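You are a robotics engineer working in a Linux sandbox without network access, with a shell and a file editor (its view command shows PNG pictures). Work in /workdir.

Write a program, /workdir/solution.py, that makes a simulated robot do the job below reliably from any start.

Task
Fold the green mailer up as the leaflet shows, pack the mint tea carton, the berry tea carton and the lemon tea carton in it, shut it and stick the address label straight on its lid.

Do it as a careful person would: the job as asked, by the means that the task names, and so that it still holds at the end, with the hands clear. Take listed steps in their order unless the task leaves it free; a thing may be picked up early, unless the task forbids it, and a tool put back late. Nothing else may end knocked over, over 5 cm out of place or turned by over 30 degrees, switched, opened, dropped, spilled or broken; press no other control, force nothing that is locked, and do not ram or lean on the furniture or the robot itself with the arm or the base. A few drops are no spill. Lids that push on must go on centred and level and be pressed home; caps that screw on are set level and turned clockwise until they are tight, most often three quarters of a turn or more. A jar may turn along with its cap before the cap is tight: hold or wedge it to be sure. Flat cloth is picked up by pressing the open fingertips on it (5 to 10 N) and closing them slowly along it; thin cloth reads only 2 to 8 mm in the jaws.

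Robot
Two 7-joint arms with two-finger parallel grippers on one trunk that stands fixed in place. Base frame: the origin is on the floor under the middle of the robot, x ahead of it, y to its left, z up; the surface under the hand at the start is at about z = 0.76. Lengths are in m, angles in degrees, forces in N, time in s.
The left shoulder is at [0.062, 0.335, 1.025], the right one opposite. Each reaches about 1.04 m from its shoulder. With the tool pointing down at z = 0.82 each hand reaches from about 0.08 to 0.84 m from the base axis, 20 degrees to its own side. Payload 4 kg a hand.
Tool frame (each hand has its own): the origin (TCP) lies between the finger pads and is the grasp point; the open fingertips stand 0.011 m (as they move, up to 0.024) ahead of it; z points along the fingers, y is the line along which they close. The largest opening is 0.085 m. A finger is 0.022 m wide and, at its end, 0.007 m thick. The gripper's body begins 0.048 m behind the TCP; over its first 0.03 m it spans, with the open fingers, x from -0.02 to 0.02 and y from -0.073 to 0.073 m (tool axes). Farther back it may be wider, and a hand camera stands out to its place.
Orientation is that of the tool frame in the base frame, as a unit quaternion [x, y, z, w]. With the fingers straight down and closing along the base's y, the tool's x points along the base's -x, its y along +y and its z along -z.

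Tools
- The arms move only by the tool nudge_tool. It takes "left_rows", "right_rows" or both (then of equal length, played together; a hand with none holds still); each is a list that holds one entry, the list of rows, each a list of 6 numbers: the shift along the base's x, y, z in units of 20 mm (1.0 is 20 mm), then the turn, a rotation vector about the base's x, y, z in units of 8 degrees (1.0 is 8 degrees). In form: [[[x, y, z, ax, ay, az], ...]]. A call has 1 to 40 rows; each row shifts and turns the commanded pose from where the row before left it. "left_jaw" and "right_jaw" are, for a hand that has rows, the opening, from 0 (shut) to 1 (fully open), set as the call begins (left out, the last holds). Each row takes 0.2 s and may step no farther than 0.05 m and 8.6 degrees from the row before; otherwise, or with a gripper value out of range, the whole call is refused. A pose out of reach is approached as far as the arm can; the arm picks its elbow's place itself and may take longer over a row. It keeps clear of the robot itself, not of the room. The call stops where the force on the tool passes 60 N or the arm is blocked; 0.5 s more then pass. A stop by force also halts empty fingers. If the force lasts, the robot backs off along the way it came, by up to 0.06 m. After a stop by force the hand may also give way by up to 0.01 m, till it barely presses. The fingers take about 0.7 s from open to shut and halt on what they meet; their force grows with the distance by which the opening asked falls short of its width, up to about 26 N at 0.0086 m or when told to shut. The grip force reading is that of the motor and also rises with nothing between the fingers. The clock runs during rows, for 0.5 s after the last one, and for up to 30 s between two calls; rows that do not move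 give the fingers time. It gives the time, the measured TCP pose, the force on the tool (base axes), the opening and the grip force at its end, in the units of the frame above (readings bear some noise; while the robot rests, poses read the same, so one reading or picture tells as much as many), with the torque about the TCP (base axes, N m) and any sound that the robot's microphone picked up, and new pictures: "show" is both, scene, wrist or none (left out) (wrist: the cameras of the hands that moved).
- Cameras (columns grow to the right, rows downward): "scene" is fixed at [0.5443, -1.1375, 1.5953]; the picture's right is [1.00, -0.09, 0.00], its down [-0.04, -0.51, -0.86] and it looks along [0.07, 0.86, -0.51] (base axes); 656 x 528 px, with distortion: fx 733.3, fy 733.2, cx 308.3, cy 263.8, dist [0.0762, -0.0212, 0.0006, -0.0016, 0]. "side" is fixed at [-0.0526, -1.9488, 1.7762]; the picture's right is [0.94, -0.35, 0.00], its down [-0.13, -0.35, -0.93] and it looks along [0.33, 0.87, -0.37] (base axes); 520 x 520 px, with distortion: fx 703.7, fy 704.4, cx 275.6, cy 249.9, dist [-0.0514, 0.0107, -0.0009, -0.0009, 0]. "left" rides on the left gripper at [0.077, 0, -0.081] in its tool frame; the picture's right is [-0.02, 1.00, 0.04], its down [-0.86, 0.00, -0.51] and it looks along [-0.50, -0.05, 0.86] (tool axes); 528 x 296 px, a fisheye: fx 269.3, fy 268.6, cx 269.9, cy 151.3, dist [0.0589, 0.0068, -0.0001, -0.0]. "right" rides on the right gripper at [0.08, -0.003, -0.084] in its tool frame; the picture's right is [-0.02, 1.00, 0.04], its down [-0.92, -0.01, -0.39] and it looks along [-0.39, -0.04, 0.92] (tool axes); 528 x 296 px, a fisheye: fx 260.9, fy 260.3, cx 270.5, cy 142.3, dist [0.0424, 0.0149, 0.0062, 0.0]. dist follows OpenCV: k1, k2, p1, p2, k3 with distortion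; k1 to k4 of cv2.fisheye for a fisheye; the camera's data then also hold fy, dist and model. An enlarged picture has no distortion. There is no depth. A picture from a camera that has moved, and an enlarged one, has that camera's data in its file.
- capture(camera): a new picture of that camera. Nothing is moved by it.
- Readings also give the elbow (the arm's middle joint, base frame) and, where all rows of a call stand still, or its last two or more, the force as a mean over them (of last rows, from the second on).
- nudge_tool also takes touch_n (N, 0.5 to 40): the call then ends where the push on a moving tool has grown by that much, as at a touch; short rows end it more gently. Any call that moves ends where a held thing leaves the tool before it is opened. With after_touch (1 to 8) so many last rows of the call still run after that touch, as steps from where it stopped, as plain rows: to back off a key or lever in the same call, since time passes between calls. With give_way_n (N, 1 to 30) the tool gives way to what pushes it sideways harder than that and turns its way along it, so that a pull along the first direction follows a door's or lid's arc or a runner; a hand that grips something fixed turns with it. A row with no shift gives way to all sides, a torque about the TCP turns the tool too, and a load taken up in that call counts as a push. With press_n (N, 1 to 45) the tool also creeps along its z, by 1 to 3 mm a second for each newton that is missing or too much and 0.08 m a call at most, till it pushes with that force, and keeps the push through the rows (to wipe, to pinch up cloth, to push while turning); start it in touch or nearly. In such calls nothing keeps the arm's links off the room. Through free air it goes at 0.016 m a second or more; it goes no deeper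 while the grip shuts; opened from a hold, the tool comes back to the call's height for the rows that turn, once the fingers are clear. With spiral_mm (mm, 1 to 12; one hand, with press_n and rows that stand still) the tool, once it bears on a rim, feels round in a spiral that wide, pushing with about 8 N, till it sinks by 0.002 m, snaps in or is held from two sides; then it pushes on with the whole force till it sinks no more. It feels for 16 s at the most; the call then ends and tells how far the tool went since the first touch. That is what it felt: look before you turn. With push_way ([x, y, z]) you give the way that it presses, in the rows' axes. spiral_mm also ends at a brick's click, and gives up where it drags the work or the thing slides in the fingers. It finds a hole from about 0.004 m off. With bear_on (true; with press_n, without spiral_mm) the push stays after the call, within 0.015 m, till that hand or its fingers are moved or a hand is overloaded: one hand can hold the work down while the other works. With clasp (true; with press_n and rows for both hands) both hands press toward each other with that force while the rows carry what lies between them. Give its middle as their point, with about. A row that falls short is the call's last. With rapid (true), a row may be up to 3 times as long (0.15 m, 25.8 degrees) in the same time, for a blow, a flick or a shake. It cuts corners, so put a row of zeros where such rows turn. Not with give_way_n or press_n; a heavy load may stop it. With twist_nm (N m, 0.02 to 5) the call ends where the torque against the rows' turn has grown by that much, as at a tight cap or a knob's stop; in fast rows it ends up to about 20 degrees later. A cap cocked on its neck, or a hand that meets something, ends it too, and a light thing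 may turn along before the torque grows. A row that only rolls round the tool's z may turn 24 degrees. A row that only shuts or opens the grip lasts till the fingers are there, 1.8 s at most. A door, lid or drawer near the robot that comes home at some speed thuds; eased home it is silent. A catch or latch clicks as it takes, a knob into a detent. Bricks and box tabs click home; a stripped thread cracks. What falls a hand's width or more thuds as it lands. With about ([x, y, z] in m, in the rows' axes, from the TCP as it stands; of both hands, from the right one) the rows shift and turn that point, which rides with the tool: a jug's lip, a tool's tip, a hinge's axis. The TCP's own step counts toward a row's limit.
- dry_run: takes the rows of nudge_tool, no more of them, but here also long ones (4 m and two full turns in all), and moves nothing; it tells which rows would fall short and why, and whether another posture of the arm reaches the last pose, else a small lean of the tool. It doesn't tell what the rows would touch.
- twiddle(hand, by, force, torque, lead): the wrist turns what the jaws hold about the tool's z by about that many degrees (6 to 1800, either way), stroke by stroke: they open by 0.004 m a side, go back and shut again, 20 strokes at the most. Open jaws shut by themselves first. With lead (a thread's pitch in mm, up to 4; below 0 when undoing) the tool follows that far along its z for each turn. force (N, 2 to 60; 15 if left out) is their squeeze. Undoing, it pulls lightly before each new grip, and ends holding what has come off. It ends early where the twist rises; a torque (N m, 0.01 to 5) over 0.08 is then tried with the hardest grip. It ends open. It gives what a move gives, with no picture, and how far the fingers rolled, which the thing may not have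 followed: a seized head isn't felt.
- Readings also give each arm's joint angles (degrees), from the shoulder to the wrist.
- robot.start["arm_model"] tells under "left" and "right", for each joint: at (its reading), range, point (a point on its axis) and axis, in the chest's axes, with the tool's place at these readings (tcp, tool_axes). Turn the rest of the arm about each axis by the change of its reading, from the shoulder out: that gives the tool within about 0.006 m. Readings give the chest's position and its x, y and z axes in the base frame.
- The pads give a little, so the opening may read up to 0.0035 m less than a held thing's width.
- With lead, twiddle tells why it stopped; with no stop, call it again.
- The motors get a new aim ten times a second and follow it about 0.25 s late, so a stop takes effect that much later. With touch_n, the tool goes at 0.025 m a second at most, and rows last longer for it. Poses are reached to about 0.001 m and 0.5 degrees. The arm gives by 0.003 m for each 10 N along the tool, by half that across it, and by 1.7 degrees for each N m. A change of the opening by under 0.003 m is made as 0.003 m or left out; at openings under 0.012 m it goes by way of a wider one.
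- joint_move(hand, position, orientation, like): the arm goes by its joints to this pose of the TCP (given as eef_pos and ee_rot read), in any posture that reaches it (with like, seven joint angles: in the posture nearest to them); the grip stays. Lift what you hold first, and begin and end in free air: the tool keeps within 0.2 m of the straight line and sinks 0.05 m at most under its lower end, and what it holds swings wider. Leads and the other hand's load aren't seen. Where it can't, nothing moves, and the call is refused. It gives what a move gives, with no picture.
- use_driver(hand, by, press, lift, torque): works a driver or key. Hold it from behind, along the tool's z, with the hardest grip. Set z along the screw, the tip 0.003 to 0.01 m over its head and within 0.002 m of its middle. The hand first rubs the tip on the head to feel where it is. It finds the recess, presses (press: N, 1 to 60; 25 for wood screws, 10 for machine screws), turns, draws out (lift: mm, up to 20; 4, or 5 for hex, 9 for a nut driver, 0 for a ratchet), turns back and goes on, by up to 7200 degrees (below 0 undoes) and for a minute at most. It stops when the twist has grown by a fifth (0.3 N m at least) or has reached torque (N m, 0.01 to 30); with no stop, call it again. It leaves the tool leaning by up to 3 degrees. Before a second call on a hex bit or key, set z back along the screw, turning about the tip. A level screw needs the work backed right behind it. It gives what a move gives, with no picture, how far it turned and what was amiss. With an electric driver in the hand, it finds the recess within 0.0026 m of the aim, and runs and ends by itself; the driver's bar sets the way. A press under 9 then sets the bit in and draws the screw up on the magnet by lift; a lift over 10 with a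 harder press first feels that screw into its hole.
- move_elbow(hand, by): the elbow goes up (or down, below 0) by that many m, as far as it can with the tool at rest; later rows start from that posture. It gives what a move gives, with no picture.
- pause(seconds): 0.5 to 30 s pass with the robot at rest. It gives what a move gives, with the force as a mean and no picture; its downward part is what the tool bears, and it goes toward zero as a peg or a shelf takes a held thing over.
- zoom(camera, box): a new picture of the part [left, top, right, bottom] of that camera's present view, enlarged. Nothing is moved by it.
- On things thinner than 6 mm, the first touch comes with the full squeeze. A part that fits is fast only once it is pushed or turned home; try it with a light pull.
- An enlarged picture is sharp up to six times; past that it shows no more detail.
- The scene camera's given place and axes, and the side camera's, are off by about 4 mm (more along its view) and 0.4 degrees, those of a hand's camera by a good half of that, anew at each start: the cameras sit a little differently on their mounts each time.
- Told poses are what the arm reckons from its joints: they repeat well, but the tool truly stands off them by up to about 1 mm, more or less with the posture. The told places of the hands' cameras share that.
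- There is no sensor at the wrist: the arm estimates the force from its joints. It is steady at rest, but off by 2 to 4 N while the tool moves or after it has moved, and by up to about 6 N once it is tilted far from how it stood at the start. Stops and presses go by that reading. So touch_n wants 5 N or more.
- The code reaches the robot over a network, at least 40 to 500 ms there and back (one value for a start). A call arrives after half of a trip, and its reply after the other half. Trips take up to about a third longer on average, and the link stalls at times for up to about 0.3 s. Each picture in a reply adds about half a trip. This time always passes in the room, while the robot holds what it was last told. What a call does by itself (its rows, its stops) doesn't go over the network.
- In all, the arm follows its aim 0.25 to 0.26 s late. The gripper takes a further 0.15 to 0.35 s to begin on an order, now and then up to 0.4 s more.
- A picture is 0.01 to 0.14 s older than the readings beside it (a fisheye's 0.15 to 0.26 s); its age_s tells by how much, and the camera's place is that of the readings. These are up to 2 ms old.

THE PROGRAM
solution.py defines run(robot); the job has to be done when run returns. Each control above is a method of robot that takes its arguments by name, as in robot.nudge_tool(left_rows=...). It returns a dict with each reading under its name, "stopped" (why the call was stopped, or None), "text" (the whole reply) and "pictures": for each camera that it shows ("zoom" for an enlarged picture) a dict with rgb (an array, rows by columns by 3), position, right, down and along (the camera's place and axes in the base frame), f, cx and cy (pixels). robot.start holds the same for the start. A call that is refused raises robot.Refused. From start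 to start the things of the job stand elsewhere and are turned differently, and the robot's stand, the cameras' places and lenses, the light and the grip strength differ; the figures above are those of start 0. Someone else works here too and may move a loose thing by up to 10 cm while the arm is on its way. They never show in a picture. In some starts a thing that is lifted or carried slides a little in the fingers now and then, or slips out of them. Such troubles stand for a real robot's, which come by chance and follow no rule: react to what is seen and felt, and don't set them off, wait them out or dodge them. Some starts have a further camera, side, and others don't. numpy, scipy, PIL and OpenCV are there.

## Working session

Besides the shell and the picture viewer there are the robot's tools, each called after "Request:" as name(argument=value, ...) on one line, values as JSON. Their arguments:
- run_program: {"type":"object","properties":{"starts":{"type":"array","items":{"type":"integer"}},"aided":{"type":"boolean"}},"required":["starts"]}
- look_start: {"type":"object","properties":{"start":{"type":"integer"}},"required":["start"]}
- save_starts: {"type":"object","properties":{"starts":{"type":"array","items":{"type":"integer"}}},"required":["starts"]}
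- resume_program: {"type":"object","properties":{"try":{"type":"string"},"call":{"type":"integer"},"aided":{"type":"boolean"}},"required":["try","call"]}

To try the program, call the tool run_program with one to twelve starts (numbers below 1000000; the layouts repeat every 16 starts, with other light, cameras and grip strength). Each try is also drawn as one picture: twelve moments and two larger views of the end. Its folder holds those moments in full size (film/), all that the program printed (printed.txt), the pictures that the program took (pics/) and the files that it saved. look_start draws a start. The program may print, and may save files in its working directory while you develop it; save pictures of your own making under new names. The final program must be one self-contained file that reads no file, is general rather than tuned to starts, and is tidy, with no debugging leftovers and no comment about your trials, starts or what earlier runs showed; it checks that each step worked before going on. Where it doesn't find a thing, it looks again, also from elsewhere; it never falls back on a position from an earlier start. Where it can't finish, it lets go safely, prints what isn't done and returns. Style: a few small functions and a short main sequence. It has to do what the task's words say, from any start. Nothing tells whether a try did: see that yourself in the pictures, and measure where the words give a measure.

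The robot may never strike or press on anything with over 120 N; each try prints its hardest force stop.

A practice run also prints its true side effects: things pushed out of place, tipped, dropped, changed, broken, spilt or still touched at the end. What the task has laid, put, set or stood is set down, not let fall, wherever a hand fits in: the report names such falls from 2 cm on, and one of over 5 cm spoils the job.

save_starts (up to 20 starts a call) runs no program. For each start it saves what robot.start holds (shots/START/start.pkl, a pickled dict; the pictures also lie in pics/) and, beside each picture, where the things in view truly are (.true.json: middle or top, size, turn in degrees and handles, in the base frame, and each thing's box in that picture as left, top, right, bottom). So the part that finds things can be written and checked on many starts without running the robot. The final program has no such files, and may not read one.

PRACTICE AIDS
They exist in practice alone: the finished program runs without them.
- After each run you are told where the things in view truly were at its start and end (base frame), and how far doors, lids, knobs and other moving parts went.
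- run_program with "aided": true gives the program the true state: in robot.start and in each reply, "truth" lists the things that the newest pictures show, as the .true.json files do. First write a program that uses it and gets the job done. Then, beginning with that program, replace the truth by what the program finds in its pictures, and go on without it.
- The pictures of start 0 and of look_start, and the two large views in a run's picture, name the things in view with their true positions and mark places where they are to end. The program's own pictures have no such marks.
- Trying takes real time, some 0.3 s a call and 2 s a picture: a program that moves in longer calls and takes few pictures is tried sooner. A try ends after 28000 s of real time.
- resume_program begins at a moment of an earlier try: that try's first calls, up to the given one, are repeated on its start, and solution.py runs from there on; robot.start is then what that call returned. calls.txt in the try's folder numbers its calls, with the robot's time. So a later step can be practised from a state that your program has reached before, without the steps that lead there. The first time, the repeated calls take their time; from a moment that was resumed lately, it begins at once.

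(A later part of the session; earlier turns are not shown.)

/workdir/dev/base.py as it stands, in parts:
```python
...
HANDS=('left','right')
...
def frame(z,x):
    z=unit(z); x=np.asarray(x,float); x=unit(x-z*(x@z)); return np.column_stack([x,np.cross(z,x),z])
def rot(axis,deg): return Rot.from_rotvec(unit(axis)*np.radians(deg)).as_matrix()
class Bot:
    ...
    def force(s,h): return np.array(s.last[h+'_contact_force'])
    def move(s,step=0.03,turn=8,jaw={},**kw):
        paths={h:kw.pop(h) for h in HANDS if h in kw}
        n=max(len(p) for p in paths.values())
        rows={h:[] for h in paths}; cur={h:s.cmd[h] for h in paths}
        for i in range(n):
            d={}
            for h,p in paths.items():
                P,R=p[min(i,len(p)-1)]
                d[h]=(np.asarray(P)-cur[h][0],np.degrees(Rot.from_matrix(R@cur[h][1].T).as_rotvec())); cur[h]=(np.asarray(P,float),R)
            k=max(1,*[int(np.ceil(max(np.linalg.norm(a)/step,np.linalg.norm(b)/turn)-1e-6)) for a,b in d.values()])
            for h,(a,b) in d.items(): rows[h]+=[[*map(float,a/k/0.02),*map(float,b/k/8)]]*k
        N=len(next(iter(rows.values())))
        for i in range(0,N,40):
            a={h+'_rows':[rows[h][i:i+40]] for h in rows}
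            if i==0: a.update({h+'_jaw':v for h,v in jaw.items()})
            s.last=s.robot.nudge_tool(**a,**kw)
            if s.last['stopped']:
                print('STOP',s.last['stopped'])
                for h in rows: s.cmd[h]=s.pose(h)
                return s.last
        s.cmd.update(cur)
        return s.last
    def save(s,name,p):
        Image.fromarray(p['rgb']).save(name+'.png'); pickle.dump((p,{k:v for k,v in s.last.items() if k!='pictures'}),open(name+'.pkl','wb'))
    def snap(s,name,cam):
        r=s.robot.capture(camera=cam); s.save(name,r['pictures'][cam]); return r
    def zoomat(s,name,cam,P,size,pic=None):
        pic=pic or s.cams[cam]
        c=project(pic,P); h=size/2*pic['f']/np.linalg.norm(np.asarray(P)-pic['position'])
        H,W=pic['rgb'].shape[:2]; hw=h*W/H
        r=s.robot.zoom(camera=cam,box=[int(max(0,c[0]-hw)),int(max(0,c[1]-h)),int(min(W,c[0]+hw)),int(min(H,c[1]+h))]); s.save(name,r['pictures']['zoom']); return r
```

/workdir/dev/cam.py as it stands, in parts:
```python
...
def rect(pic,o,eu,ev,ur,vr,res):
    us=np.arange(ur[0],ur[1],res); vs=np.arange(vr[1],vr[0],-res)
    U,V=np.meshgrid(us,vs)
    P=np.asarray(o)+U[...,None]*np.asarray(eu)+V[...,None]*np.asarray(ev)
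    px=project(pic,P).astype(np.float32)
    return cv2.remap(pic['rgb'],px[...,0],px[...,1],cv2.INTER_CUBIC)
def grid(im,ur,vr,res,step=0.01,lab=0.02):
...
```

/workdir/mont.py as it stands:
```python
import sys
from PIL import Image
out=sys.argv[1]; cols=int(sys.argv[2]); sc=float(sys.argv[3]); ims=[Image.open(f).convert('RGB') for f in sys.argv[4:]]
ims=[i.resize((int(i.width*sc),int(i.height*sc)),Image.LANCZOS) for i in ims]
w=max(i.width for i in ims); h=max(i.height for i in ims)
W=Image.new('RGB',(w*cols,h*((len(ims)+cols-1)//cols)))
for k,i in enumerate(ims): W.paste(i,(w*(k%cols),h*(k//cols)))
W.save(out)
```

```bash
cd /workdir/runs/003_start3; grep -v -E "^(left|right|chest)" printed.txt | cut -c1-400 | sort -u | head -50; cat calls.txt | cut -c1-150; python3 ../../mont.py ../../pics/a.png 3 0.8 g10.png g6.png g3.png g0.png gs.png
```

```text
2.7489962577819824
['stopped', 'text', 'clock', 'left_eef_pos', 'left_ee_rot', 'left_contact_force', 'left_torque', 'left_gripper_width', 'left_grasp_force', 'left_joint angles', 'left_elbow', 'right_eef_pos', 'right_ee_rot', 'right_contact_force', 'right_torque', 'right_gripper_width', 'right_grasp_force', 'right_joint angles', 'right_elbow', "left joints allow a turn about the tool's z of", "right joints allow a t
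[0.4124 0.1072 1.9385]
a ['green mailer', 'mint tea carton', 'green mailer inside', 'berry tea carton', 'lemon tea carton', 'address label', 'label feeder', 'tea carton board']
b ['green mailer', 'mint tea carton', 'green mailer inside', 'berry tea carton', 'lemon tea carton', 'address label', 'label feeder', 'tea carton board']
c ['green mailer', 'mint tea carton', 'green mailer inside', 'berry tea carton', 'lemon tea carton', 'address label', 'label feeder', 'tea carton board']
clock: 13.5
clock: 17.0
clock: 20.1
clock: 23.3
clock: 27.4
clock: 4.4
d ['green mailer', 'mint tea carton', 'green mailer inside', 'berry tea carton', 'lemon tea carton', 'address label', 'label feeder', 'tea carton board']
1 4.4 s nudge_tool
2 4.8 s zoom
3 5.5 s zoom
4 6.3 s zoom
5 7.1 s zoom
6 13.5 s nudge_tool
7 13.9 s zoom
8 17.0 s nudge_tool
9 17.3 s zoom
10 20.1 s nudge_tool
11 20.5 s zoom
12 23.3 s nudge_tool
13 23.7 s zoom
14 27.4 s nudge_tool
15 27.8 s zoom
```

View /workdir/pics/a.png

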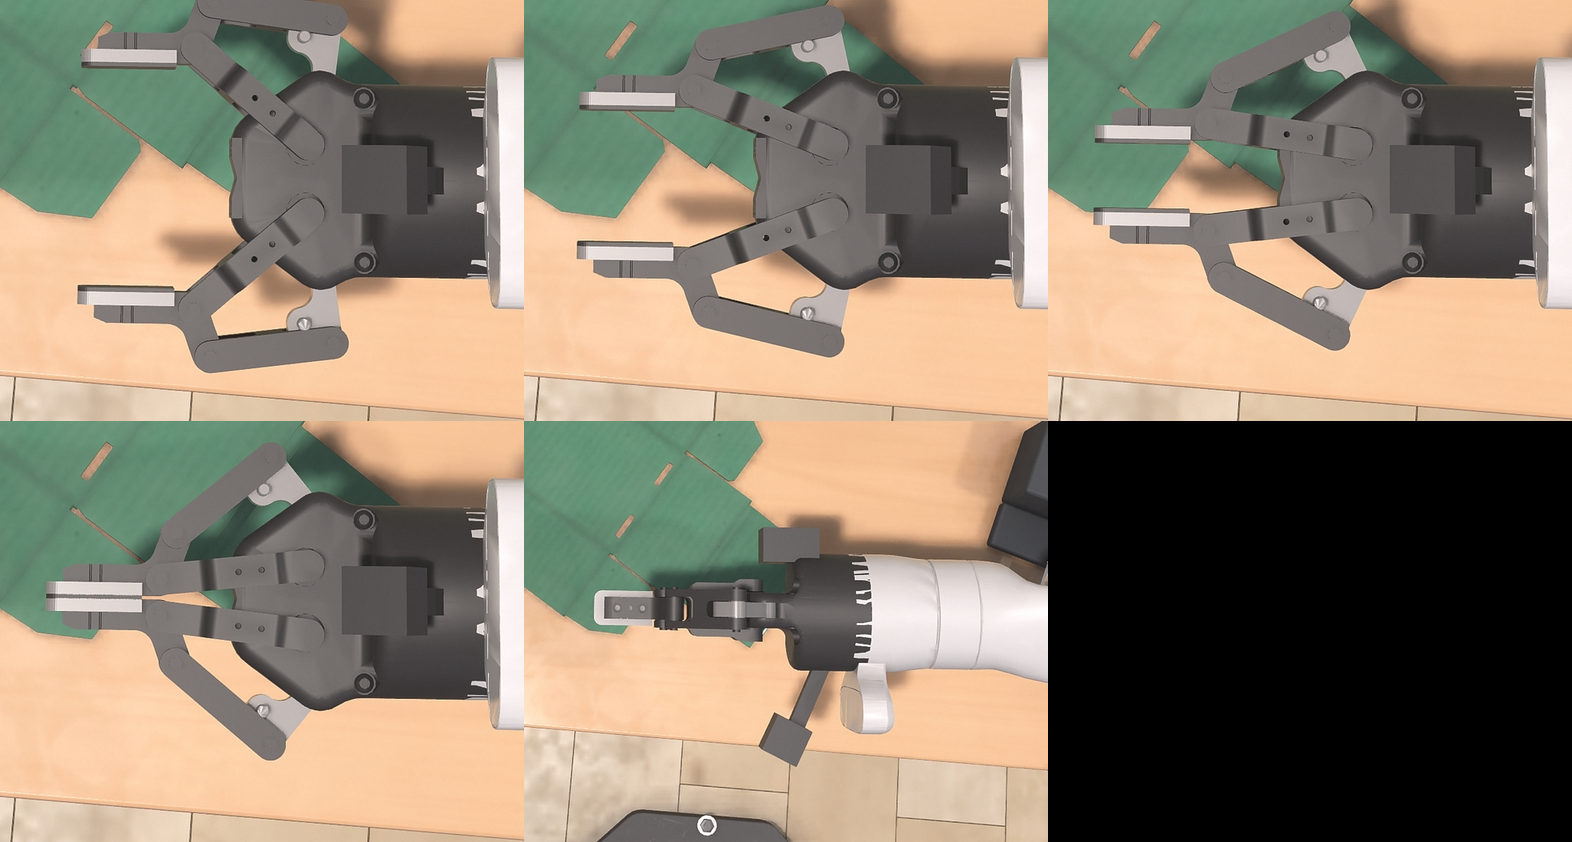

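```bash
cd /workdir; cat > /tmp/r.py <<'E'
import sys; sys.path.insert(0,'dev')
from cam import *; import pickle
from PIL import Image
from scipy.spatial.transform import Rotation as Rot
ims=[]
for n in ['g10','g6','g0','gs']:
    p,l=pickle.load(open(f'runs/003_start3/{n}.pkl','rb'))
    P=np.array(l['right_eef_pos']);R=Rot.from_quat(l['right_ee_rot']).as_matrix()
    ur=(-0.18,0.04);vr=(-0.08,0.08) if n!='gs' else (-0.05,0.11)
    im=grid(rect(p,P,R[:,2],R[:,1 if n!='gs' else 0],ur,vr,0.00033),ur,vr,0.00033)
    Image.fromarray(im).save(f'/tmp/{n}.png')
c=np.array([0.606,0.152,0.765]); a=np.radians(-125.6); u=np.array([np.cos(a),np.sin(a),0]); v=np.array([-u[1],u[0],0])
for n,ur,vr in [('a',(0.0,0.25),(-0.135,0.135)),('c',(-0.15,0.15),(0.03,0.30))]:
    p,l=pickle.load(open(f'runs/003_start3/bl{n}.pkl','rb'))
    Image.fromarray(grid(rect(p,c,u,v,ur,vr,0.00035),ur,vr,0.00035)).save(f'/tmp/bl{n}.png')
E
python3 /tmp/r.py; python3 mont.py pics/a.png 2 1 /tmp/g10.png /tmp/g6.png /tmp/g0.png /tmp/gs.png; python3 mont.py pics/b.png 2 1 /tmp/bla.png /tmp/blc.png
python3 - <<'E'
import json,glob,numpy as np,collections
acc=collections.defaultdict(list)
for s in range(16):
    d={}
    for f in glob.glob(f'/workdir/shots/{s}/pics/*.true.json'):
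        for t in json.load(open(f))['things']: d[t['name']]=t
    m=d['green mailer']; c=np.array(m['centre']); 
    ax=[t['axis'] for k,t in d.items() if 'right' in k and 'axis' in t]
    a=np.radians(m['yaw']); u=np.array([np.cos(a),np.sin(a),0]); v=np.array([-u[1],u[0],0])
    f=lambda p:[(np.array(p)-c)@u,(np.array(p)-c)@v,p[2]-c[2]]
    for k,t in d.items():
        if 'pivot' in t: acc[k].append(f(t['centre'])+f(t['pivot'])+f(t.get('handles',[c])[0])+list(np.array(t['shut_open'])/1000)+[t['now']/1000])
np.set_printoptions(precision=1,suppress=True,linewidth=200)
for k in sorted(acc): print(k[13:].ljust(18),len(acc[k]),np.mean(acc[k],0)*1000)
E
```

```text
back wall          4 [ 0.4 88.1  0.   0.3 53.8  0.   0.   0.   0.  90.   0.   0. ]
front wall         13 [ -0.3 -87.8   0.   -0.3 -53.9   0.    0.    0.    0.   90.    0.    0. ]
left back ear      2 [-108.8   86.9    0.   -84.7   88.8    0.  -126.8   82.4    0.    90.     0.     0. ]
left front ear     13 [-108.8  -86.8    0.   -84.9  -89.     0.  -126.9  -82.9    0.    90.     0.     0. ]
left inner wall    12 [-196.6    0.3    0.  -163.1    0.2    0.  -222.6    0.3    0.    90.     0.     0. ]
left outer wall    6 [-122.7    0.1    0.   -88.4   -0.     0.     0.     0.     0.    90.     0.     0. ]
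left wall top      8 [-160.    -0.1    0.  -156.6   -0.1    0.     0.     0.     0.    90.     0.     0. ]
right back ear     9 [108.8  86.3   0.   84.8  88.6   0.  127.   82.4   0.   90.    0.    0. ]
right front ear    15 [108.8 -86.8   0.   84.8 -88.9   0.  126.7 -82.9   0.   90.    0.    0. ]
right inner wall   13 [196.5  -0.4   0.  163.   -0.3   0.  222.3  -0.3   0.   90.    0.    0. ]
right lid wing     5 [101.6 174.4   0.   76.6 172.7   0.  127.8 184.2   0.   90.    0.    0. ]
right outer wall   15 [122.4  -0.2   0.   88.2  -0.2   0.    0.    0.    0.   90.    0.    0. ]
right wall top     15 [159.8  -0.3   0.  156.1  -0.2   0.    0.    0.    0.   90.    0.    0. ]
tuck flap          1 [ -1.6 257.3   0.   -0.7 226.7   0.   -1.6 279.2   0.   90.    0.    0. ]
```

View /workdir/pics/a.png

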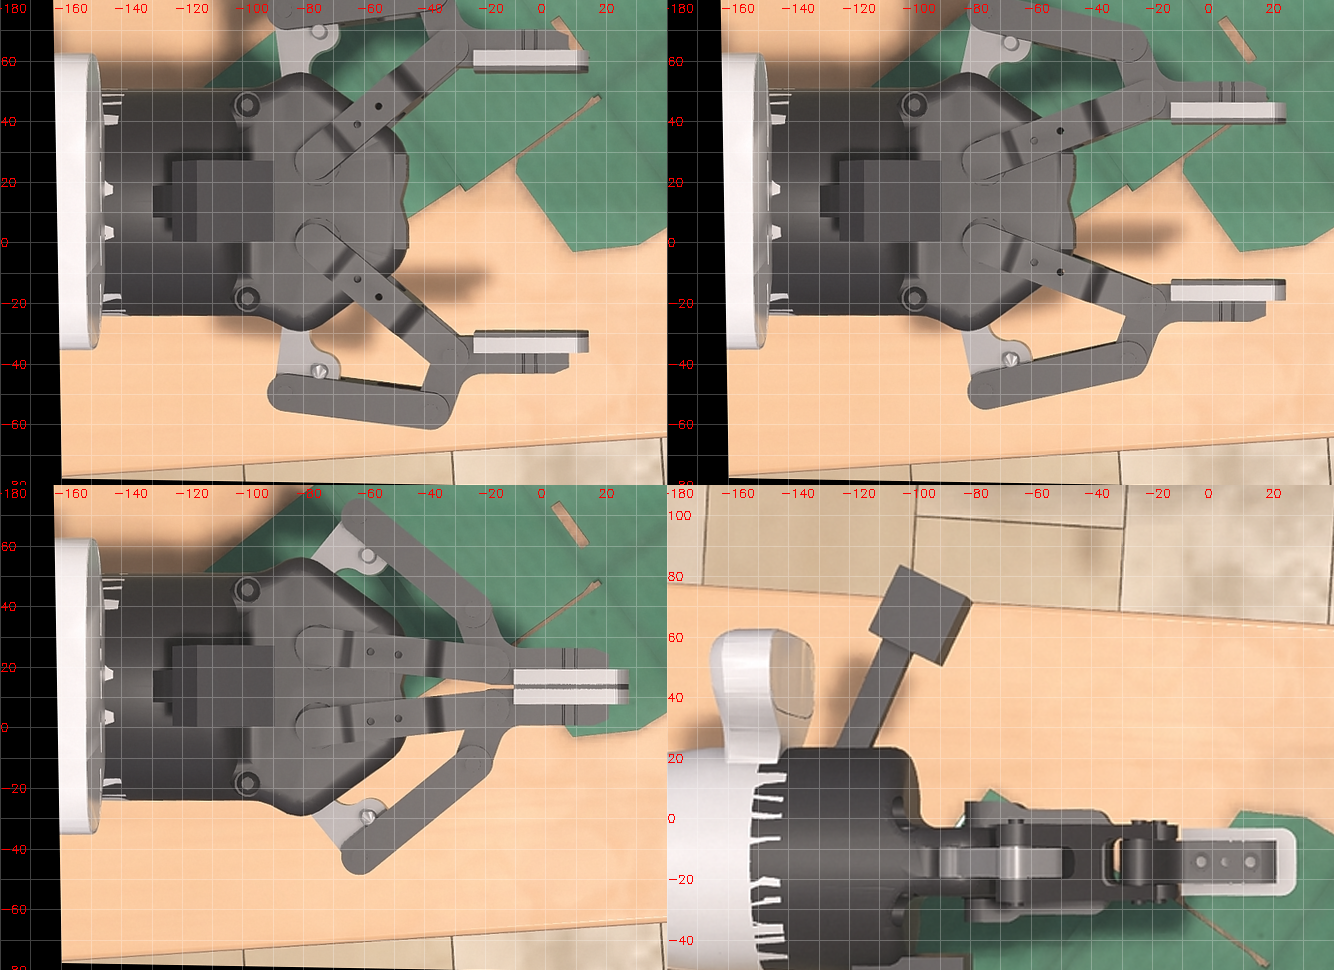

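View /workdir/pics/b.png

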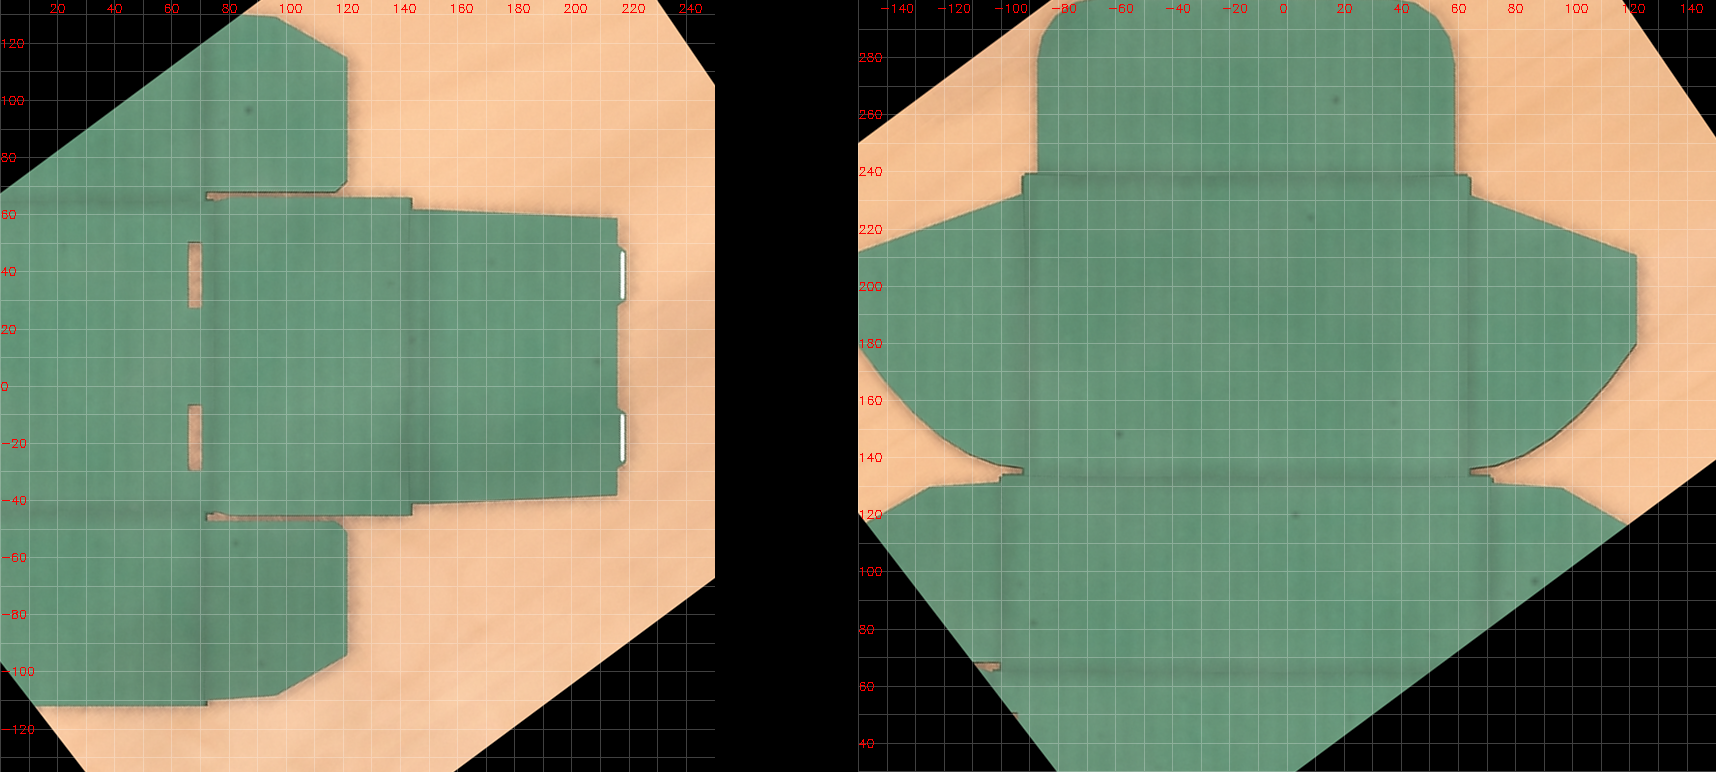

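```bash
cd /workdir
cat >> dev/base.py <<'E'
LOG=open('log.txt','w')
def log(*a): print(*a,file=LOG,flush=True)
class Fr:
    def __init__(s,c,yaw): s.c=np.array(c,float); s.R=rot([0,0,1],yaw); s.yaw=yaw
    def w(s,p): return s.c+s.R@(np.asarray(p,float)/1000)
    def l(s,P): return s.R.T@(np.asarray(P)-s.c)*1000
    def pose(s,p,R,tip=(0,0,24)): return s.w(np.asarray(p,float)-R@np.asarray(tip,float)), s.R@R
def angles(b,tag,cams=('scene',),M=None):
    d={}
    for c in cams:
        r=b.snap(tag+('' if c=='scene' else '_'+c),c)
        for t in r['truth']: d[t['name']]=t
    m=d.get('green mailer',{})
    log(tag,'t',b.last['clock'],m.get('centre'),m.get('yaw'),m.get('tilt'),{k[13:]:t['now'] for k,t in d.items() if 'now' in t and abs(t['now'])>0.4})
    return d
def state(b,M,tag=''):
    log(tag,*[f"{h} tip {M.l(b.pose(h)[0]+b.pose(h)[1][:,2]*0.024).round(1)} err {(M.R.T@(b.pose(h)[0]-b.cmd[h][0])*1000).round(1)} F {(M.R.T@b.force(h)).round(1)} w {b.last[h+'_gripper_width']} |" for h in HANDS],b.last['stopped'],[l for l in b.last['text'].split('\n') if not l.startswith(('left','right','chest','clock'))])
def sd(a): return np.sin(np.radians(a))
def cd(a): return np.cos(np.radians(a))
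E
cat > dev/e2.py <<'E'
def run(robot):
    b=Bot(robot); b.cams=robot.start['pictures']
    M=Fr([0.567,0.086,0.760],-100)
    RL=frame([sd(30),0,-cd(30)],[0,-1,0]); RR=frame([-sd(20),0,-cd(20)],[0,-1,0])
    b.move(left=[M.pose([-60,20,120],RL),M.pose([-60,20,20],RL)],right=[M.pose([50,-137,120],RR),M.pose([50,-137,15],RR)],jaw=dict(left=0,right=0)); state(b,M)
    b.move(left=[M.pose([-60,20,-5],RL)],touch_n=6,step=0.002); state(b,M)
    b.move(left=[b.cmd['left']]*3); state(b,M)
    b.move(left=[(b.cmd['left'][0]-[0,0,0.003],b.cmd['left'][1])]*3); state(b,M)
    b.move(left=[b.cmd['left']]*3); state(b,M)
    b.move(right=[M.pose([50,-137,-5],RR)],touch_n=6,step=0.002); state(b,M)
    for i in range(5):
        b.move(right=[(b.cmd['right'][0]+[0,0,0.0005],b.cmd['right'][1])]*3); state(b,M)
    angles(b,'a')
    b.zoomat('z','scene',M.w([0,-60,40]),0.3)
E
cat dev/cam.py dev/base.py dev/e2.py > solution.py
```

```text
(no output)
```

Request:
run_program(starts=[0], aided=true)

```text
start 0: the program ran to its end; ended at 20 s after 13 calls; force stops 0; side effects: parcel is still touched; picture: runs/004_start0/film.png
truly, at the start (base frame, m): green mailer middle [0.567, 0.086, 0.761], turned -100.0 degrees; mint tea carton middle [0.446, 0.412, 0.776], turned 104.0 degrees; green mailer inside top [0.571, 0.085, 0.763], turned -100.0 degrees; berry tea carton middle [0.515, 0.448, 0.776], turned 115.0 degrees; lemon tea carton middle [0.583, 0.468, 0.776], turned -70.0 degrees; address label middle [0.535, -0.247, 0.835], turned -115.0 degrees; green mailer right front ear middle [0.463, -0.007, 0.761], turned to -0.0 degrees (shut 90.0, open 0.0); tea carton board middle [0.519, 0.431, 0.764], turned -68.0 degrees; green mailer front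 wall middle [0.481, 0.101, 0.761], turned to 0.0 degrees (shut 90.0, open 0.0); green mailer right outer wall middle [0.546, -0.035, 0.761], turned to -0.0 degrees (shut 90.0, open 0.0); green mailer right wall top middle [0.539, -0.072, 0.761], turned to 0.0 degrees (shut 90.0, open 0.0); green mailer right inner wall middle [0.533, -0.108, 0.761], turned to 0.0 degrees (shut 90.0, open 0.0); green mailer left front ear middle [0.501, 0.208, 0.761], turned to -0.0 degrees (shut 90.0, open 0.0); green mailer left inner wall middle [0.601, 0.279, 0.761], turned to 0.0 degrees (shut 90.0, open 0.0); green mailer left wall top middle [0.595, 0.243, 0.761], turned to 0.0 degrees (shut 90.0, open 0.0); green mailer right back ear middle [0.634, -0.037, 0.761], turned to 0.0 degrees (shut 90.0, open 0.0)
truly, at the end (base frame, m): green mailer middle [0.567, 0.086, 0.761], turned -100.0 degrees; mint tea carton middle [0.446, 0.412, 0.776], turned 104.0 degrees; green mailer inside top [0.571, 0.085, 0.763], turned -100.0 degrees; berry tea carton middle [0.515, 0.448, 0.776], turned 115.0 degrees; lemon tea carton middle [0.583, 0.468, 0.776], turned -70.0 degrees; address label middle [0.535, -0.247, 0.835], turned -115.0 degrees; green mailer left outer wall middle [0.589, 0.206, 0.761], turned to 0.0 degrees (shut 90.0, open 0.0); green mailer right front ear middle [0.463, -0.006, 0.761], turned to 0.0 degrees (shut 90.0, open 0.0); green mailer front wall middle [0.481, 0.101, 0.761], turned to 0.0 degrees (shut 90.0, open 0.0); green mailer left back ear middle [0.671, 0.178, 0.761], turned to 0.0 degrees (shut 90.0, open 0.0); green mailer left wall top middle [0.595, 0.243, 0.761], turned to -0.0 degrees (shut 90.0, open 0.0); green mailer back wall middle [0.654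, 0.07, 0.761], turned to -0.0 degrees (shut 90.0, open 0.0); green mailer left front ear middle [0.501, 0.208, 0.761], turned to 0.0 degrees (shut 90.0, open 0.0); green mailer left inner wall middle [0.601, 0.279, 0.761], turned to 0.0 degrees (shut 90.0, open 0.0); green mailer right outer wall middle [0.546, -0.035, 0.761], turned to -0.0 degrees (shut 90.0, open 0.0); green mailer left lid wing middle [0.757, 0.156, 0.761], turned to 0.0 degrees (shut 90.0, open 0.0)
truly, parts that move: green mailer right front ear turns from 90 (shut) to 0 (open) degrees: -0 at the start, -0 to -0 on the way, 0 at the end; green mailer front wall turns from 90 (shut) to 0 (open) degrees: 0 at the start, 0 to 0 on the way, 0 at the end; green mailer right outer wall turns from 90 (shut) to 0 (open) degrees: -0 at the start, -0 to -0 on the way, -0 at the end; green mailer right wall top turns from 90 (shut) to 0 (open) degrees: 0 at the start, 0 to 0 on the way, 0 at the end; green mailer right inner wall turns from 90 (shut) to 0 (open) degrees: 0 at the start, 0 to 0 on the way, 0 at the end; green mailer left front ear turns from 90 (shut) to 0 (open) degrees: -0 at the start, -0 to -0 on the way, 0 at the end; green mailer left inner wall turns from 90 (shut) to 0 (open) degrees: 0 at the start, 0 to 0 on the way, 0 at the end; green mailer left wall top turns from 90 (shut) to 0 (open) degrees: 0 at the start, 0 to 0 on the way, -0 at the end
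STOP stopped in row 12 (left hand): the force on the tool changed by as much as was asked; the commanded pose now lies on the row's line, as far along as the tool got
STOP stopped in row 9 (right hand): the force on the tool changed by as much as was asked; the commanded pose now lies on the row's line, as far along as the tool got
```

```bash
cd /workdir; cat > last.sh <<'E'
#!/bin/bash
ls -d /workdir/runs/* | tail -${1:-1}
E
chmod +x last.sh; cd $(./last.sh); cat log.txt; cp z.png ../../pics/a.png
```

```text
 left tip [-59.3  19.3  20.8] err [ 0.7 -0.7  0.8] F [ 1.6 -0.5  0.1] w 0.0 | right tip [  49.5 -137.6   14.5] err [-0.6 -0.5 -0.5] F [-0.2 -0.4  0.5] w 0.0 | None []
 left tip [-59.7  19.9   4.9] err [0. 0. 0.] F [1.2 0.5 2.7] w 0.0 | right tip [  49.7 -137.7   15. ] err [-0.4 -0.6  0. ] F [-0.2 -0.2  0.4] w 0.0 | stopped in row 12 (left hand): the force on the tool changed by as much as was asked; the commanded pose now lies on the row's line, as far along as the tool got ["stopped in row 12 (left hand): the force on the tool changed by as much as was asked; the commanded pose now lies on the row's line, as far along as the tool got"]
 left tip [-59.7  19.9   5. ] err [0.  0.  0.1] F [1.6 0.8 2.7] w 0.0 | right tip [  49.7 -137.7   15. ] err [-0.4 -0.6  0. ] F [-0.2 -0.4  0.5] w 0.0 | None []
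 left tip [-59.7  19.9   4.5] err [0.  0.  2.6] F [ 1.2 -0.8  6.6] w 0.0 | right tip [  49.7 -137.7   15. ] err [-0.4 -0.7  0. ] F [-0.2 -0.4  0.5] w 0.0 | None []
 left tip [-59.7  19.9   4.5] err [0.  0.  2.6] F [ 1.3 -0.8  6.4] w 0.0 | right tip [  49.7 -137.7   15. ] err [-0.4 -0.7  0. ] F [-0.1 -0.3  0.6] w 0.0 | None []
 left tip [-59.7  19.9   4.9] err [0. 0. 3.] F [ 2.1 -0.1  3.2] w 0.0 | right tip [  49.3 -138.1    1.3] err [0. 0. 0.] F [0.2 1.  1.8] w 0.0 | stopped in row 9 (right hand): the force on the tool changed by as much as was asked; the commanded pose now lies on the row's line, as far along as the tool got ["stopped in row 9 (right hand): the force on the tool changed by as much as was asked; the commanded pose now lies on the row's line, as far along as the tool got"]
 left tip [-59.7  19.9   4.9] err [0. 0. 3.] F [ 2.1 -0.3  3. ] w 0.0 | right tip [  49.2 -138.1    1.3] err [-0.1 -0.  -0.5] F [-0.1  0.9  2. ] w 0.0 | None []
 left tip [-59.7  19.9   4.9] err [0. 0. 3.] F [ 2.1 -0.4  3.3] w 0.0 | right tip [  49.3 -138.1    2.6] err [0.  0.  0.3] F [0.  0.9 0.9] w 0.0 | None []
 left tip [-59.7  19.9   4.9] err [0. 0. 3.] F [ 2.2 -0.1  3.3] w 0.0 | right tip [  49.3 -138.1    2.5] err [ 0.   0.  -0.3] F [-0.   0.7  0.8] w 0.0 | None []
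 left tip [-59.7  19.9   4.9] err [0. 0. 3.] F [ 2.1 -0.4  3.2] w 0.0 | right tip [  49.2 -138.1    3.4] err [-0.1 -0.   0.1] F [ 0.1 -0.1 -0.3] w 0.0 | None []
 left tip [-59.7  19.9   4.9] err [0. 0. 3.] F [ 2.  -0.4  3.3] w 0.0 | right tip [  49.3 -138.1    3.3] err [ 0.   0.  -0.5] F [ 0.1 -0.1 -0.5] w 0.0 | None []
a t 19.1 [0.567, 0.086, 0.761] -100.0 0 {}
```

View /workdir/pics/a.png

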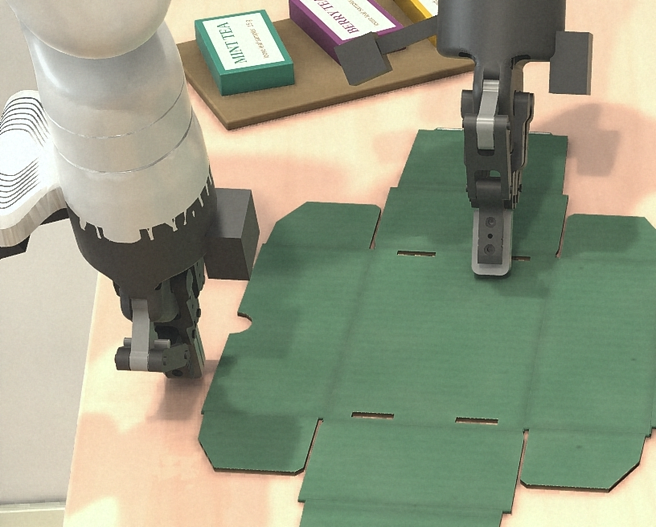

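```bash
cd /workdir; sed -i "s/print('STOP',s.last\['stopped'\])/log('STOP',s.last['stopped'][:110])/; s/,b.last\['stopped'\],\[l for l in b.last\['text'\].split('\\\\n') if not l.startswith(('left','right','chest','clock'))\]/,[l for l in b.last['text'].split('\\\\n') if not l.startswith(('left','right','chest','clock','stopped'))]/" dev/base.py; cat > dev/e2.py <<'E'
def run(robot):
    b=Bot(robot); b.cams=robot.start['pictures']
    M=Fr([0.567,0.086,0.760],-100)
    RL=frame([sd(30),-0.2,-cd(30)],[-1,0,0]); RL=frame([sd(25),-0.35,-cd(25)],[0,-1,0]); RR=frame([0,0,-1],[0,-1,0])
    b.move(left=[M.pose([-50,30,120],RL),M.pose([-50,30,12],RL)],right=[M.pose([40,-137,120],RR),M.pose([40,-137,10],RR)],jaw=dict(left=0,right=0)); state(b,M)
    b.move(right=[M.pose([40,-137,-5],RR)],touch_n=6,step=0.001); state(b,M)
    z=M.l(b.pose('right')[0])[2]-24
    b.move(right=[M.pose([40,-137,z+1],RR)]*3); state(b,M)
    b.move(left=[b.cmd['left']]*8,press_n=15,push_way=[0,0,-1],bear_on=True); state(b,M)
    for v in (-133,-132,-131,-130):
        b.move(right=[M.pose([40,v,z+1],RR)]*3); state(b,M)
    def arc(a,r,tilt=0):
        R=rot([1,0,0],tilt)@RR
        return M.pose([40,-54-r*cd(a)-1.5*sd(a),z+1+r*sd(a)],R,tip=(-11,0,24))
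    b.move(right=[arc(a,65) for a in (2,4,6,8,10)]); state(b,M); angles(b,'a',('scene','left'))
    b.zoomat('z','scene',M.w([0,-60,40]),0.3)
    b.move(right=[arc(a,62-(a-10)/80*12) for a in range(15,91,5)]); state(b,M); angles(b,'b',('left',))
    b.move(right=[arc(a,50) for a in range(80,29,-10)]); state(b,M); angles(b,'c',('left',))
    robot.pause(seconds=20); angles(b,'c',('left',))
    b.move(right=[arc(a,50,max(0,a-90)*0.7) for a in range(40,121,10)]); state(b,M); angles(b,'d',('left',))
    b.zoomat('z2','scene',M.w([0,-60,40]),0.3)
    b.move(right=[arc(a,50,max(0,a-90)*0.7) for a in range(110,39,-10)]); state(b,M); angles(b,'e',('left',))
    robot.pause(seconds=20); angles(b,'e',('left',))
    b.move(right=[arc(a,50,max(0,a-90)*0.7) for a in range(40,151,10)]); state(b,M); angles(b,'f',('left',))
    b.zoomat('z3','scene',M.w([0,-60,40]),0.3)
    b.move(right=[arc(a,50,max(0,a-90)*0.7) for a in range(140,39,-10)]); state(b,M); angles(b,'g',('left',))
    robot.pause(seconds=20); angles(b,'g',('left',))
    b.zoomat('z4','scene',M.w([0,-60,40]),0.3)
E
cat dev/cam.py dev/base.py dev/e2.py > solution.py
```

```text
(no output)
```

Request:
run_program(starts=[0], aided=true)

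```text
start 0: the program ran to its end; ended at 101 s after 33 calls; force stops 0; side effects: parcel is still touched; picture: runs/005_start0/film.png
truly, at the start (base frame, m): green mailer middle [0.567, 0.086, 0.761], turned -100.0 degrees; mint tea carton middle [0.446, 0.412, 0.776], turned 104.0 degrees; green mailer inside top [0.571, 0.085, 0.763], turned -100.0 degrees; berry tea carton middle [0.515, 0.448, 0.776], turned 115.0 degrees; lemon tea carton middle [0.583, 0.468, 0.776], turned -70.0 degrees; address label middle [0.535, -0.247, 0.835], turned -115.0 degrees; green mailer right front ear middle [0.463, -0.007, 0.761], turned to -0.0 degrees (shut 90.0, open 0.0); tea carton board middle [0.519, 0.431, 0.764], turned -68.0 degrees; green mailer front wall middle [0.481, 0.101, 0.761], turned to 0.0 degrees (shut 90.0, open 0.0); green mailer right outer wall middle [0.546, -0.035, 0.761], turned to -0.0 degrees (shut 90.0, open 0.0); green mailer right wall top middle [0.539, -0.072, 0.761], turned to 0.0 degrees (shut 90.0, open 0.0); green mailer right inner wall middle [0.533, -0.108, 0.761], turned to 0.0 degrees (shut 90.0, open 0.0); green mailer left front ear middle [0.501, 0.208, 0.761], turned to -0.0 degrees (shut 90.0, open 0.0); green mailer left inner wall middle [0.601, 0.279, 0.761], turned to 0.0 degrees (shut 90.0, open 0.0); green mailer left wall top middle [0.595, 0.243, 0.761], turned to 0.0 degrees (shut 90.0, open 0.0); green mailer right back ear middle [0.634, -0.037, 0.761], turned to 0.0 degrees (shut 90.0, open 0.0)
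truly, at the end (base frame, m): green mailer middle [0.569, 0.085, 0.761], turned -100.0 degrees; mint tea carton middle [0.446, 0.412, 0.776], turned 104.0 degrees; green mailer inside top [0.573, 0.084, 0.763], turned -100.0 degrees; berry tea carton middle [0.515, 0.448, 0.776], turned 115.0 degrees; lemon tea carton middle [0.583, 0.468, 0.776], turned -70.0 degrees; address label middle [0.535, -0.247, 0.835], turned -115.0 degrees; green mailer front wall middle [0.483, 0.099, 0.762], turned to 1.2 degrees (shut 90.0, open 0.0); green mailer left back ear middle [0.673, 0.178, 0.761], turned to 0.0 degrees (shut 90.0, open 0.0); green mailer left outer wall middle [0.59, 0.206, 0.761], turned to 0.0 degrees (shut 90.0, open 0.0); green mailer back wall middle [0.656, 0.07, 0.761], turned to 0.0 degrees (shut 90.0, open 0.0); green mailer right front ear middle [0.466, -0.008, 0.762], turned to 0.0 degrees (shut 90.0, open 0.0); green mailer left wall top middle [0.596, 0.242, 0.761], turned to -0.0 degrees (shut 90.0, open 0.0); green mailer left front ear middle [0.502, 0.206, 0.762], turned to 0.0 degrees (shut 90.0, open 0.0); green mailer left inner wall middle [0.602, 0.279, 0.761], turned to -0.0 degrees (shut 90.0, open 0.0); green mailer left lid wing middle [0.758, 0.156, 0.761], turned to 0.0 degrees (shut 90.0, open 0.0); green mailer right outer wall middle [0.549, -0.036, 0.761], turned to -0.0 degrees (shut 90.0, open 0.0)
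truly, parts that move: green mailer right front ear turns from 90 (shut) to 0 (open) degrees: -0 at the start, -0 to -0 on the way, 0 at the end; green mailer front wall turns from 90 (shut) to 0 (open) degrees: 0 at the start, 0 to 1.2 on the way, 1.2 at the end; green mailer right outer wall turns from 90 (shut) to 0 (open) degrees: -0 at the start, -0 to -0 on the way, -0 at the end; green mailer right wall top turns from 90 (shut) to 0 (open) degrees: 0 at the start, 0 to 0 on the way, -0 at the end; green mailer right inner wall turns from 90 (shut) to 0 (open) degrees: 0 at the start, 0 to 0 on the way, 0 at the end; green mailer left front ear turns from 90 (shut) to 0 (open) degrees: -0 at the start, -0 to -0 on the way, 0 at the end; green mailer left inner wall turns from 90 (shut) to 0 (open) degrees: 0 at the start, 0 to 0 on the way, -0 at the end; green mailer left wall top turns from 90 (shut) to 0 (open) degrees: 0 at the start, 0 to 0 on the way, -0 at the end
```

```bash
cd /workdir; cd $(./last.sh); cat log.txt; python3 ../../mont.py ../../pics/a.png 4 0.6 z.png z2.png z3.png z4.png
```

```text
 left tip [-50.1  28.8  11.3] err [-0.1 -1.1 -0.7] F [-0.1  0.6 -0.9] w 0.0 | right tip [  40.7 -136.     9.7] err [ 0.6  1.  -0.3] F [-0.3 -0.8  2.4] w 0.0 | []
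STOP stopped in row 15 (right hand): the force on the tool changed by as much as was asked; the commanded pose now 
 left tip [-50.   29.4  11.7] err [-0.  -0.6 -0.3] F [ 0.1  0.8 -0.7] w 0.0 | right tip [  40.4 -136.2    0.2] err [0. 0. 0.] F [0.3 0.1 1.7] w 0.0 | []
 left tip [-50.   29.4  11.7] err [-0.  -0.6 -0.3] F [-0.1  0.7 -0.8] w 0.0 | right tip [  40.4 -137.5    1. ] err [ 0.6 -0.4 -0.2] F [-0.5 -0.2  0.8] w 0.0 | []
 left tip [-50.   29.6   6.5] err [-0.1 -0.4 -5.5] F [-0.4 -5.7 14.4] w 0.0 | right tip [  40.5 -137.8    1.1] err [ 0.6 -0.7 -0.1] F [-0.6 -0.2  0.7] w 0.0 | []
 left tip [-50.1  29.7   6.5] err [-0.2 -0.3 -5.5] F [-0.3 -5.7 14.5] w 0.0 | right tip [  40.2 -133.7    0.7] err [ 0.3 -0.6 -0.5] F [ 0.5 -0.   0.8] w 0.0 | []
 left tip [-50.1  29.7   6.5] err [-0.2 -0.3 -5.5] F [-0.4 -5.7 14.2] w 0.0 | right tip [  40.2 -132.8    0.9] err [ 0.4 -0.7 -0.3] F [ 0.3 -0.   1.3] w 0.0 | []
 left tip [-50.1  29.7   6.5] err [-0.2 -0.3 -5.5] F [-0.5 -5.5 14.2] w 0.0 | right tip [  40.2 -132.2    1.3] err [ 0.4 -1.1  0.1] F [-0.2 -0.4  0.7] w 0.0 | []
 left tip [-50.   30.2   6.5] err [-0.2  0.2 -5.5] F [-0.5 -4.2 15.2] w 0.0 | right tip [  40.4 -130.8    1.3] err [ 0.5 -0.7  0.1] F [ 0.2 -3.   0.2] w 0.0 | []
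 left tip [-50.   30.6   6.5] err [-0.1  0.5 -5.5] F [-0.4 -3.7 14.7] w 0.0 | right tip [  40.4 -129.7   12.7] err [ 0.5 -0.4  0.2] F [-1.  -0.6 -1.8] w 0.0 | []
a t 18.1 [0.569, 0.085, 0.761] -99.0 0 {'front wall': 1.2}
 left tip [-50.   30.5   6.5] err [-0.1  0.5 -5.5] F [-0.2 -3.6 14.7] w 0.0 | right tip [ 40.2 -66.7  50.8] err [ 0.4 -0.1 -0.4] F [ 0.7 -0.7  0.9] w 0.0 | []
b t 23.0 [0.569, 0.085, 0.761] -99.0 0 {'front wall': 1.2}
 left tip [-50.   30.6   6.5] err [-0.1  0.6 -5.5] F [-0.3 -3.5 14.7] w 0.0 | right tip [  40.2 -109.2   25.9] err [ 0.3 -0.1 -0.3] F [-0.1 -0.4  0.4] w 0.0 | []
c t 25.2 [0.569, 0.085, 0.761] -100.0 0 {'front wall': 1.2}
c t 25.2 [0.569, 0.085, 0.761] -100.0 0 {'front wall': 1.2}
 left tip [-50.   30.7   6.4] err [-0.1  0.7 -5.6] F [-0.1 -2.8 14.7] w 0.0 | right tip [ 40.9 -40.9  40.4] err [ 1.  -0.3 -0.2] F [-0.7  0.1  0.4] w 0.0 | []
d t 49.1 [0.569, 0.085, 0.761] -100.0 0 {'front wall': 1.2}
 left tip [-49.9  30.8   6.4] err [-0.   0.7 -5.6] F [-0.  -2.8 14.5] w 0.0 | right tip [  40.6 -104.5   33.2] err [ 0.7 -0.3 -0.1] F [-0.5  1.9  0.9] w 0.0 | []
e t 52.0 [0.569, 0.085, 0.761] -100.0 0 {'front wall': 1.2}
e t 52.0 [0.569, 0.085, 0.761] -100.0 0 {'front wall': 1.2}
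 left tip [-49.9  31.    6.4] err [ 0.   0.9 -5.6] F [ 0.2 -2.1 14. ] w 0.0 | right tip [ 40.2 -20.5  18.7] err [ 0.4 -0.9 -0.2] F [-0.6  0.3  1.5] w 0.0 | []
f t 76.4 [0.569, 0.085, 0.761] -100.0 0 {'front wall': 1.2}
 left tip [-49.9  31.    6.4] err [ 0.   0.9 -5.6] F [ 0.  -2.5 14.2] w 0.0 | right tip [  40.2 -105.1   32.4] err [ 0.3 -0.8 -0.9] F [-0.2 -0.1  1.1] w 0.0 | []
g t 80.0 [0.569, 0.085, 0.761] -100.0 0 {'front wall': 1.2}
g t 80.0 [0.569, 0.085, 0.761] -100.0 0 {'front wall': 1.2}
```

View /workdir/pics/a.png

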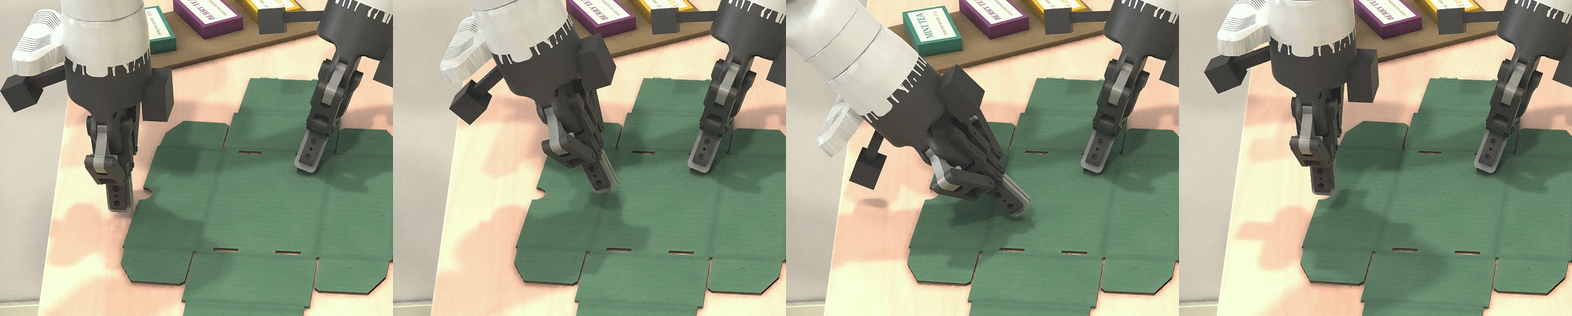

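```bash
cd /workdir; cat > dev/e2.py <<'E'
def run(robot):
    b=Bot(robot); b.cams=robot.start['pictures']
    M=Fr([0.567,0.086,0.760],-100)
    RL=frame([sd(20),0,-cd(20)],[0,-1,0]); RR=frame([0,0,-1],[0,-1,0])
    b.move(left=[M.pose([-20,35,120],RL),M.pose([-20,35,12],RL)],right=[M.pose([30,-137,120],RR),M.pose([30,-137,10],RR)],jaw=dict(left=0,right=0)); state(b,M)
    b.move(left=[b.cmd['left']]*8,press_n=25,push_way=[0,0,-1],bear_on=True); state(b,M)
    for name,R,tip in (('side',RR,(-11,0,24)),('back',frame([0,0,-1],[1,0,0]),(0,-6.5,24))):
        b.move(right=[M.pose([30,-127,10],R,tip)])
        b.move(right=[M.pose([30,-127,-5],R,tip)],touch_n=6,step=0.001); state(b,M)
        z=M.l(b.pose('right')[0])[2]-24+0.8
        b.move(right=[M.pose([30,-126,z],R,tip)]*2); state(b,M)
        b.move(right=[M.pose([30,-112,z],R,tip)],touch_n=7,step=0.001); state(b,M)
        v=(M.l(b.pose('right')[0])+R@tip)[1]; log('edge',v)
        def arc(a,r,tilt=0):
            return M.pose([30,-54-r*cd(a)-1.5*sd(a),z+r*sd(a)],rot([1,0,0],tilt)@R,tip)
        r0=-54-v
        b.move(right=[arc(0,r0-1.5)]*3); state(b,M)
        b.move(right=[arc(a,r0-1.5-a*0.15) for a in (2,4,6,8,10)]); state(b,M); d=angles(b,'a',('scene','left'))
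        b.zoomat('z','scene',M.w([0,-60,40]),0.2)
        if d['green mailer front wall']['now']>5: break
    b.move(right=[arc(a,62-(a-10)/80*12) for a in range(15,91,5)]); state(b,M); angles(b,'b',('left',))
    b.move(right=[arc(a,50) for a in range(80,29,-10)]); state(b,M); angles(b,'c',('left',))
    robot.pause(seconds=20); angles(b,'c',('left',))
    b.move(right=[arc(a,50,max(0,a-90)*0.7) for a in range(40,121,10)]); state(b,M); angles(b,'d',('left',))
    b.zoomat('z2','scene',M.w([0,-60,40]),0.3)
    b.move(right=[arc(a,50,max(0,a-90)*0.7) for a in range(110,39,-10)]); state(b,M); angles(b,'e',('left',))
    robot.pause(seconds=20); angles(b,'e',('left',))
    b.move(right=[arc(a,50,max(0,a-90)*0.7) for a in range(40,151,10)]); state(b,M); angles(b,'f',('left',))
    b.zoomat('z3','scene',M.w([0,-60,40]),0.3)
    b.move(right=[arc(a,50,max(0,a-90)*0.7) for a in range(140,39,-10)]); state(b,M); angles(b,'g',('left',))
    robot.pause(seconds=20); angles(b,'g',('left',))
    b.zoomat('z4','scene',M.w([0,-60,40]),0.3)
E
cat dev/cam.py dev/base.py dev/e2.py > solution.py
```

```text
(no output)
```

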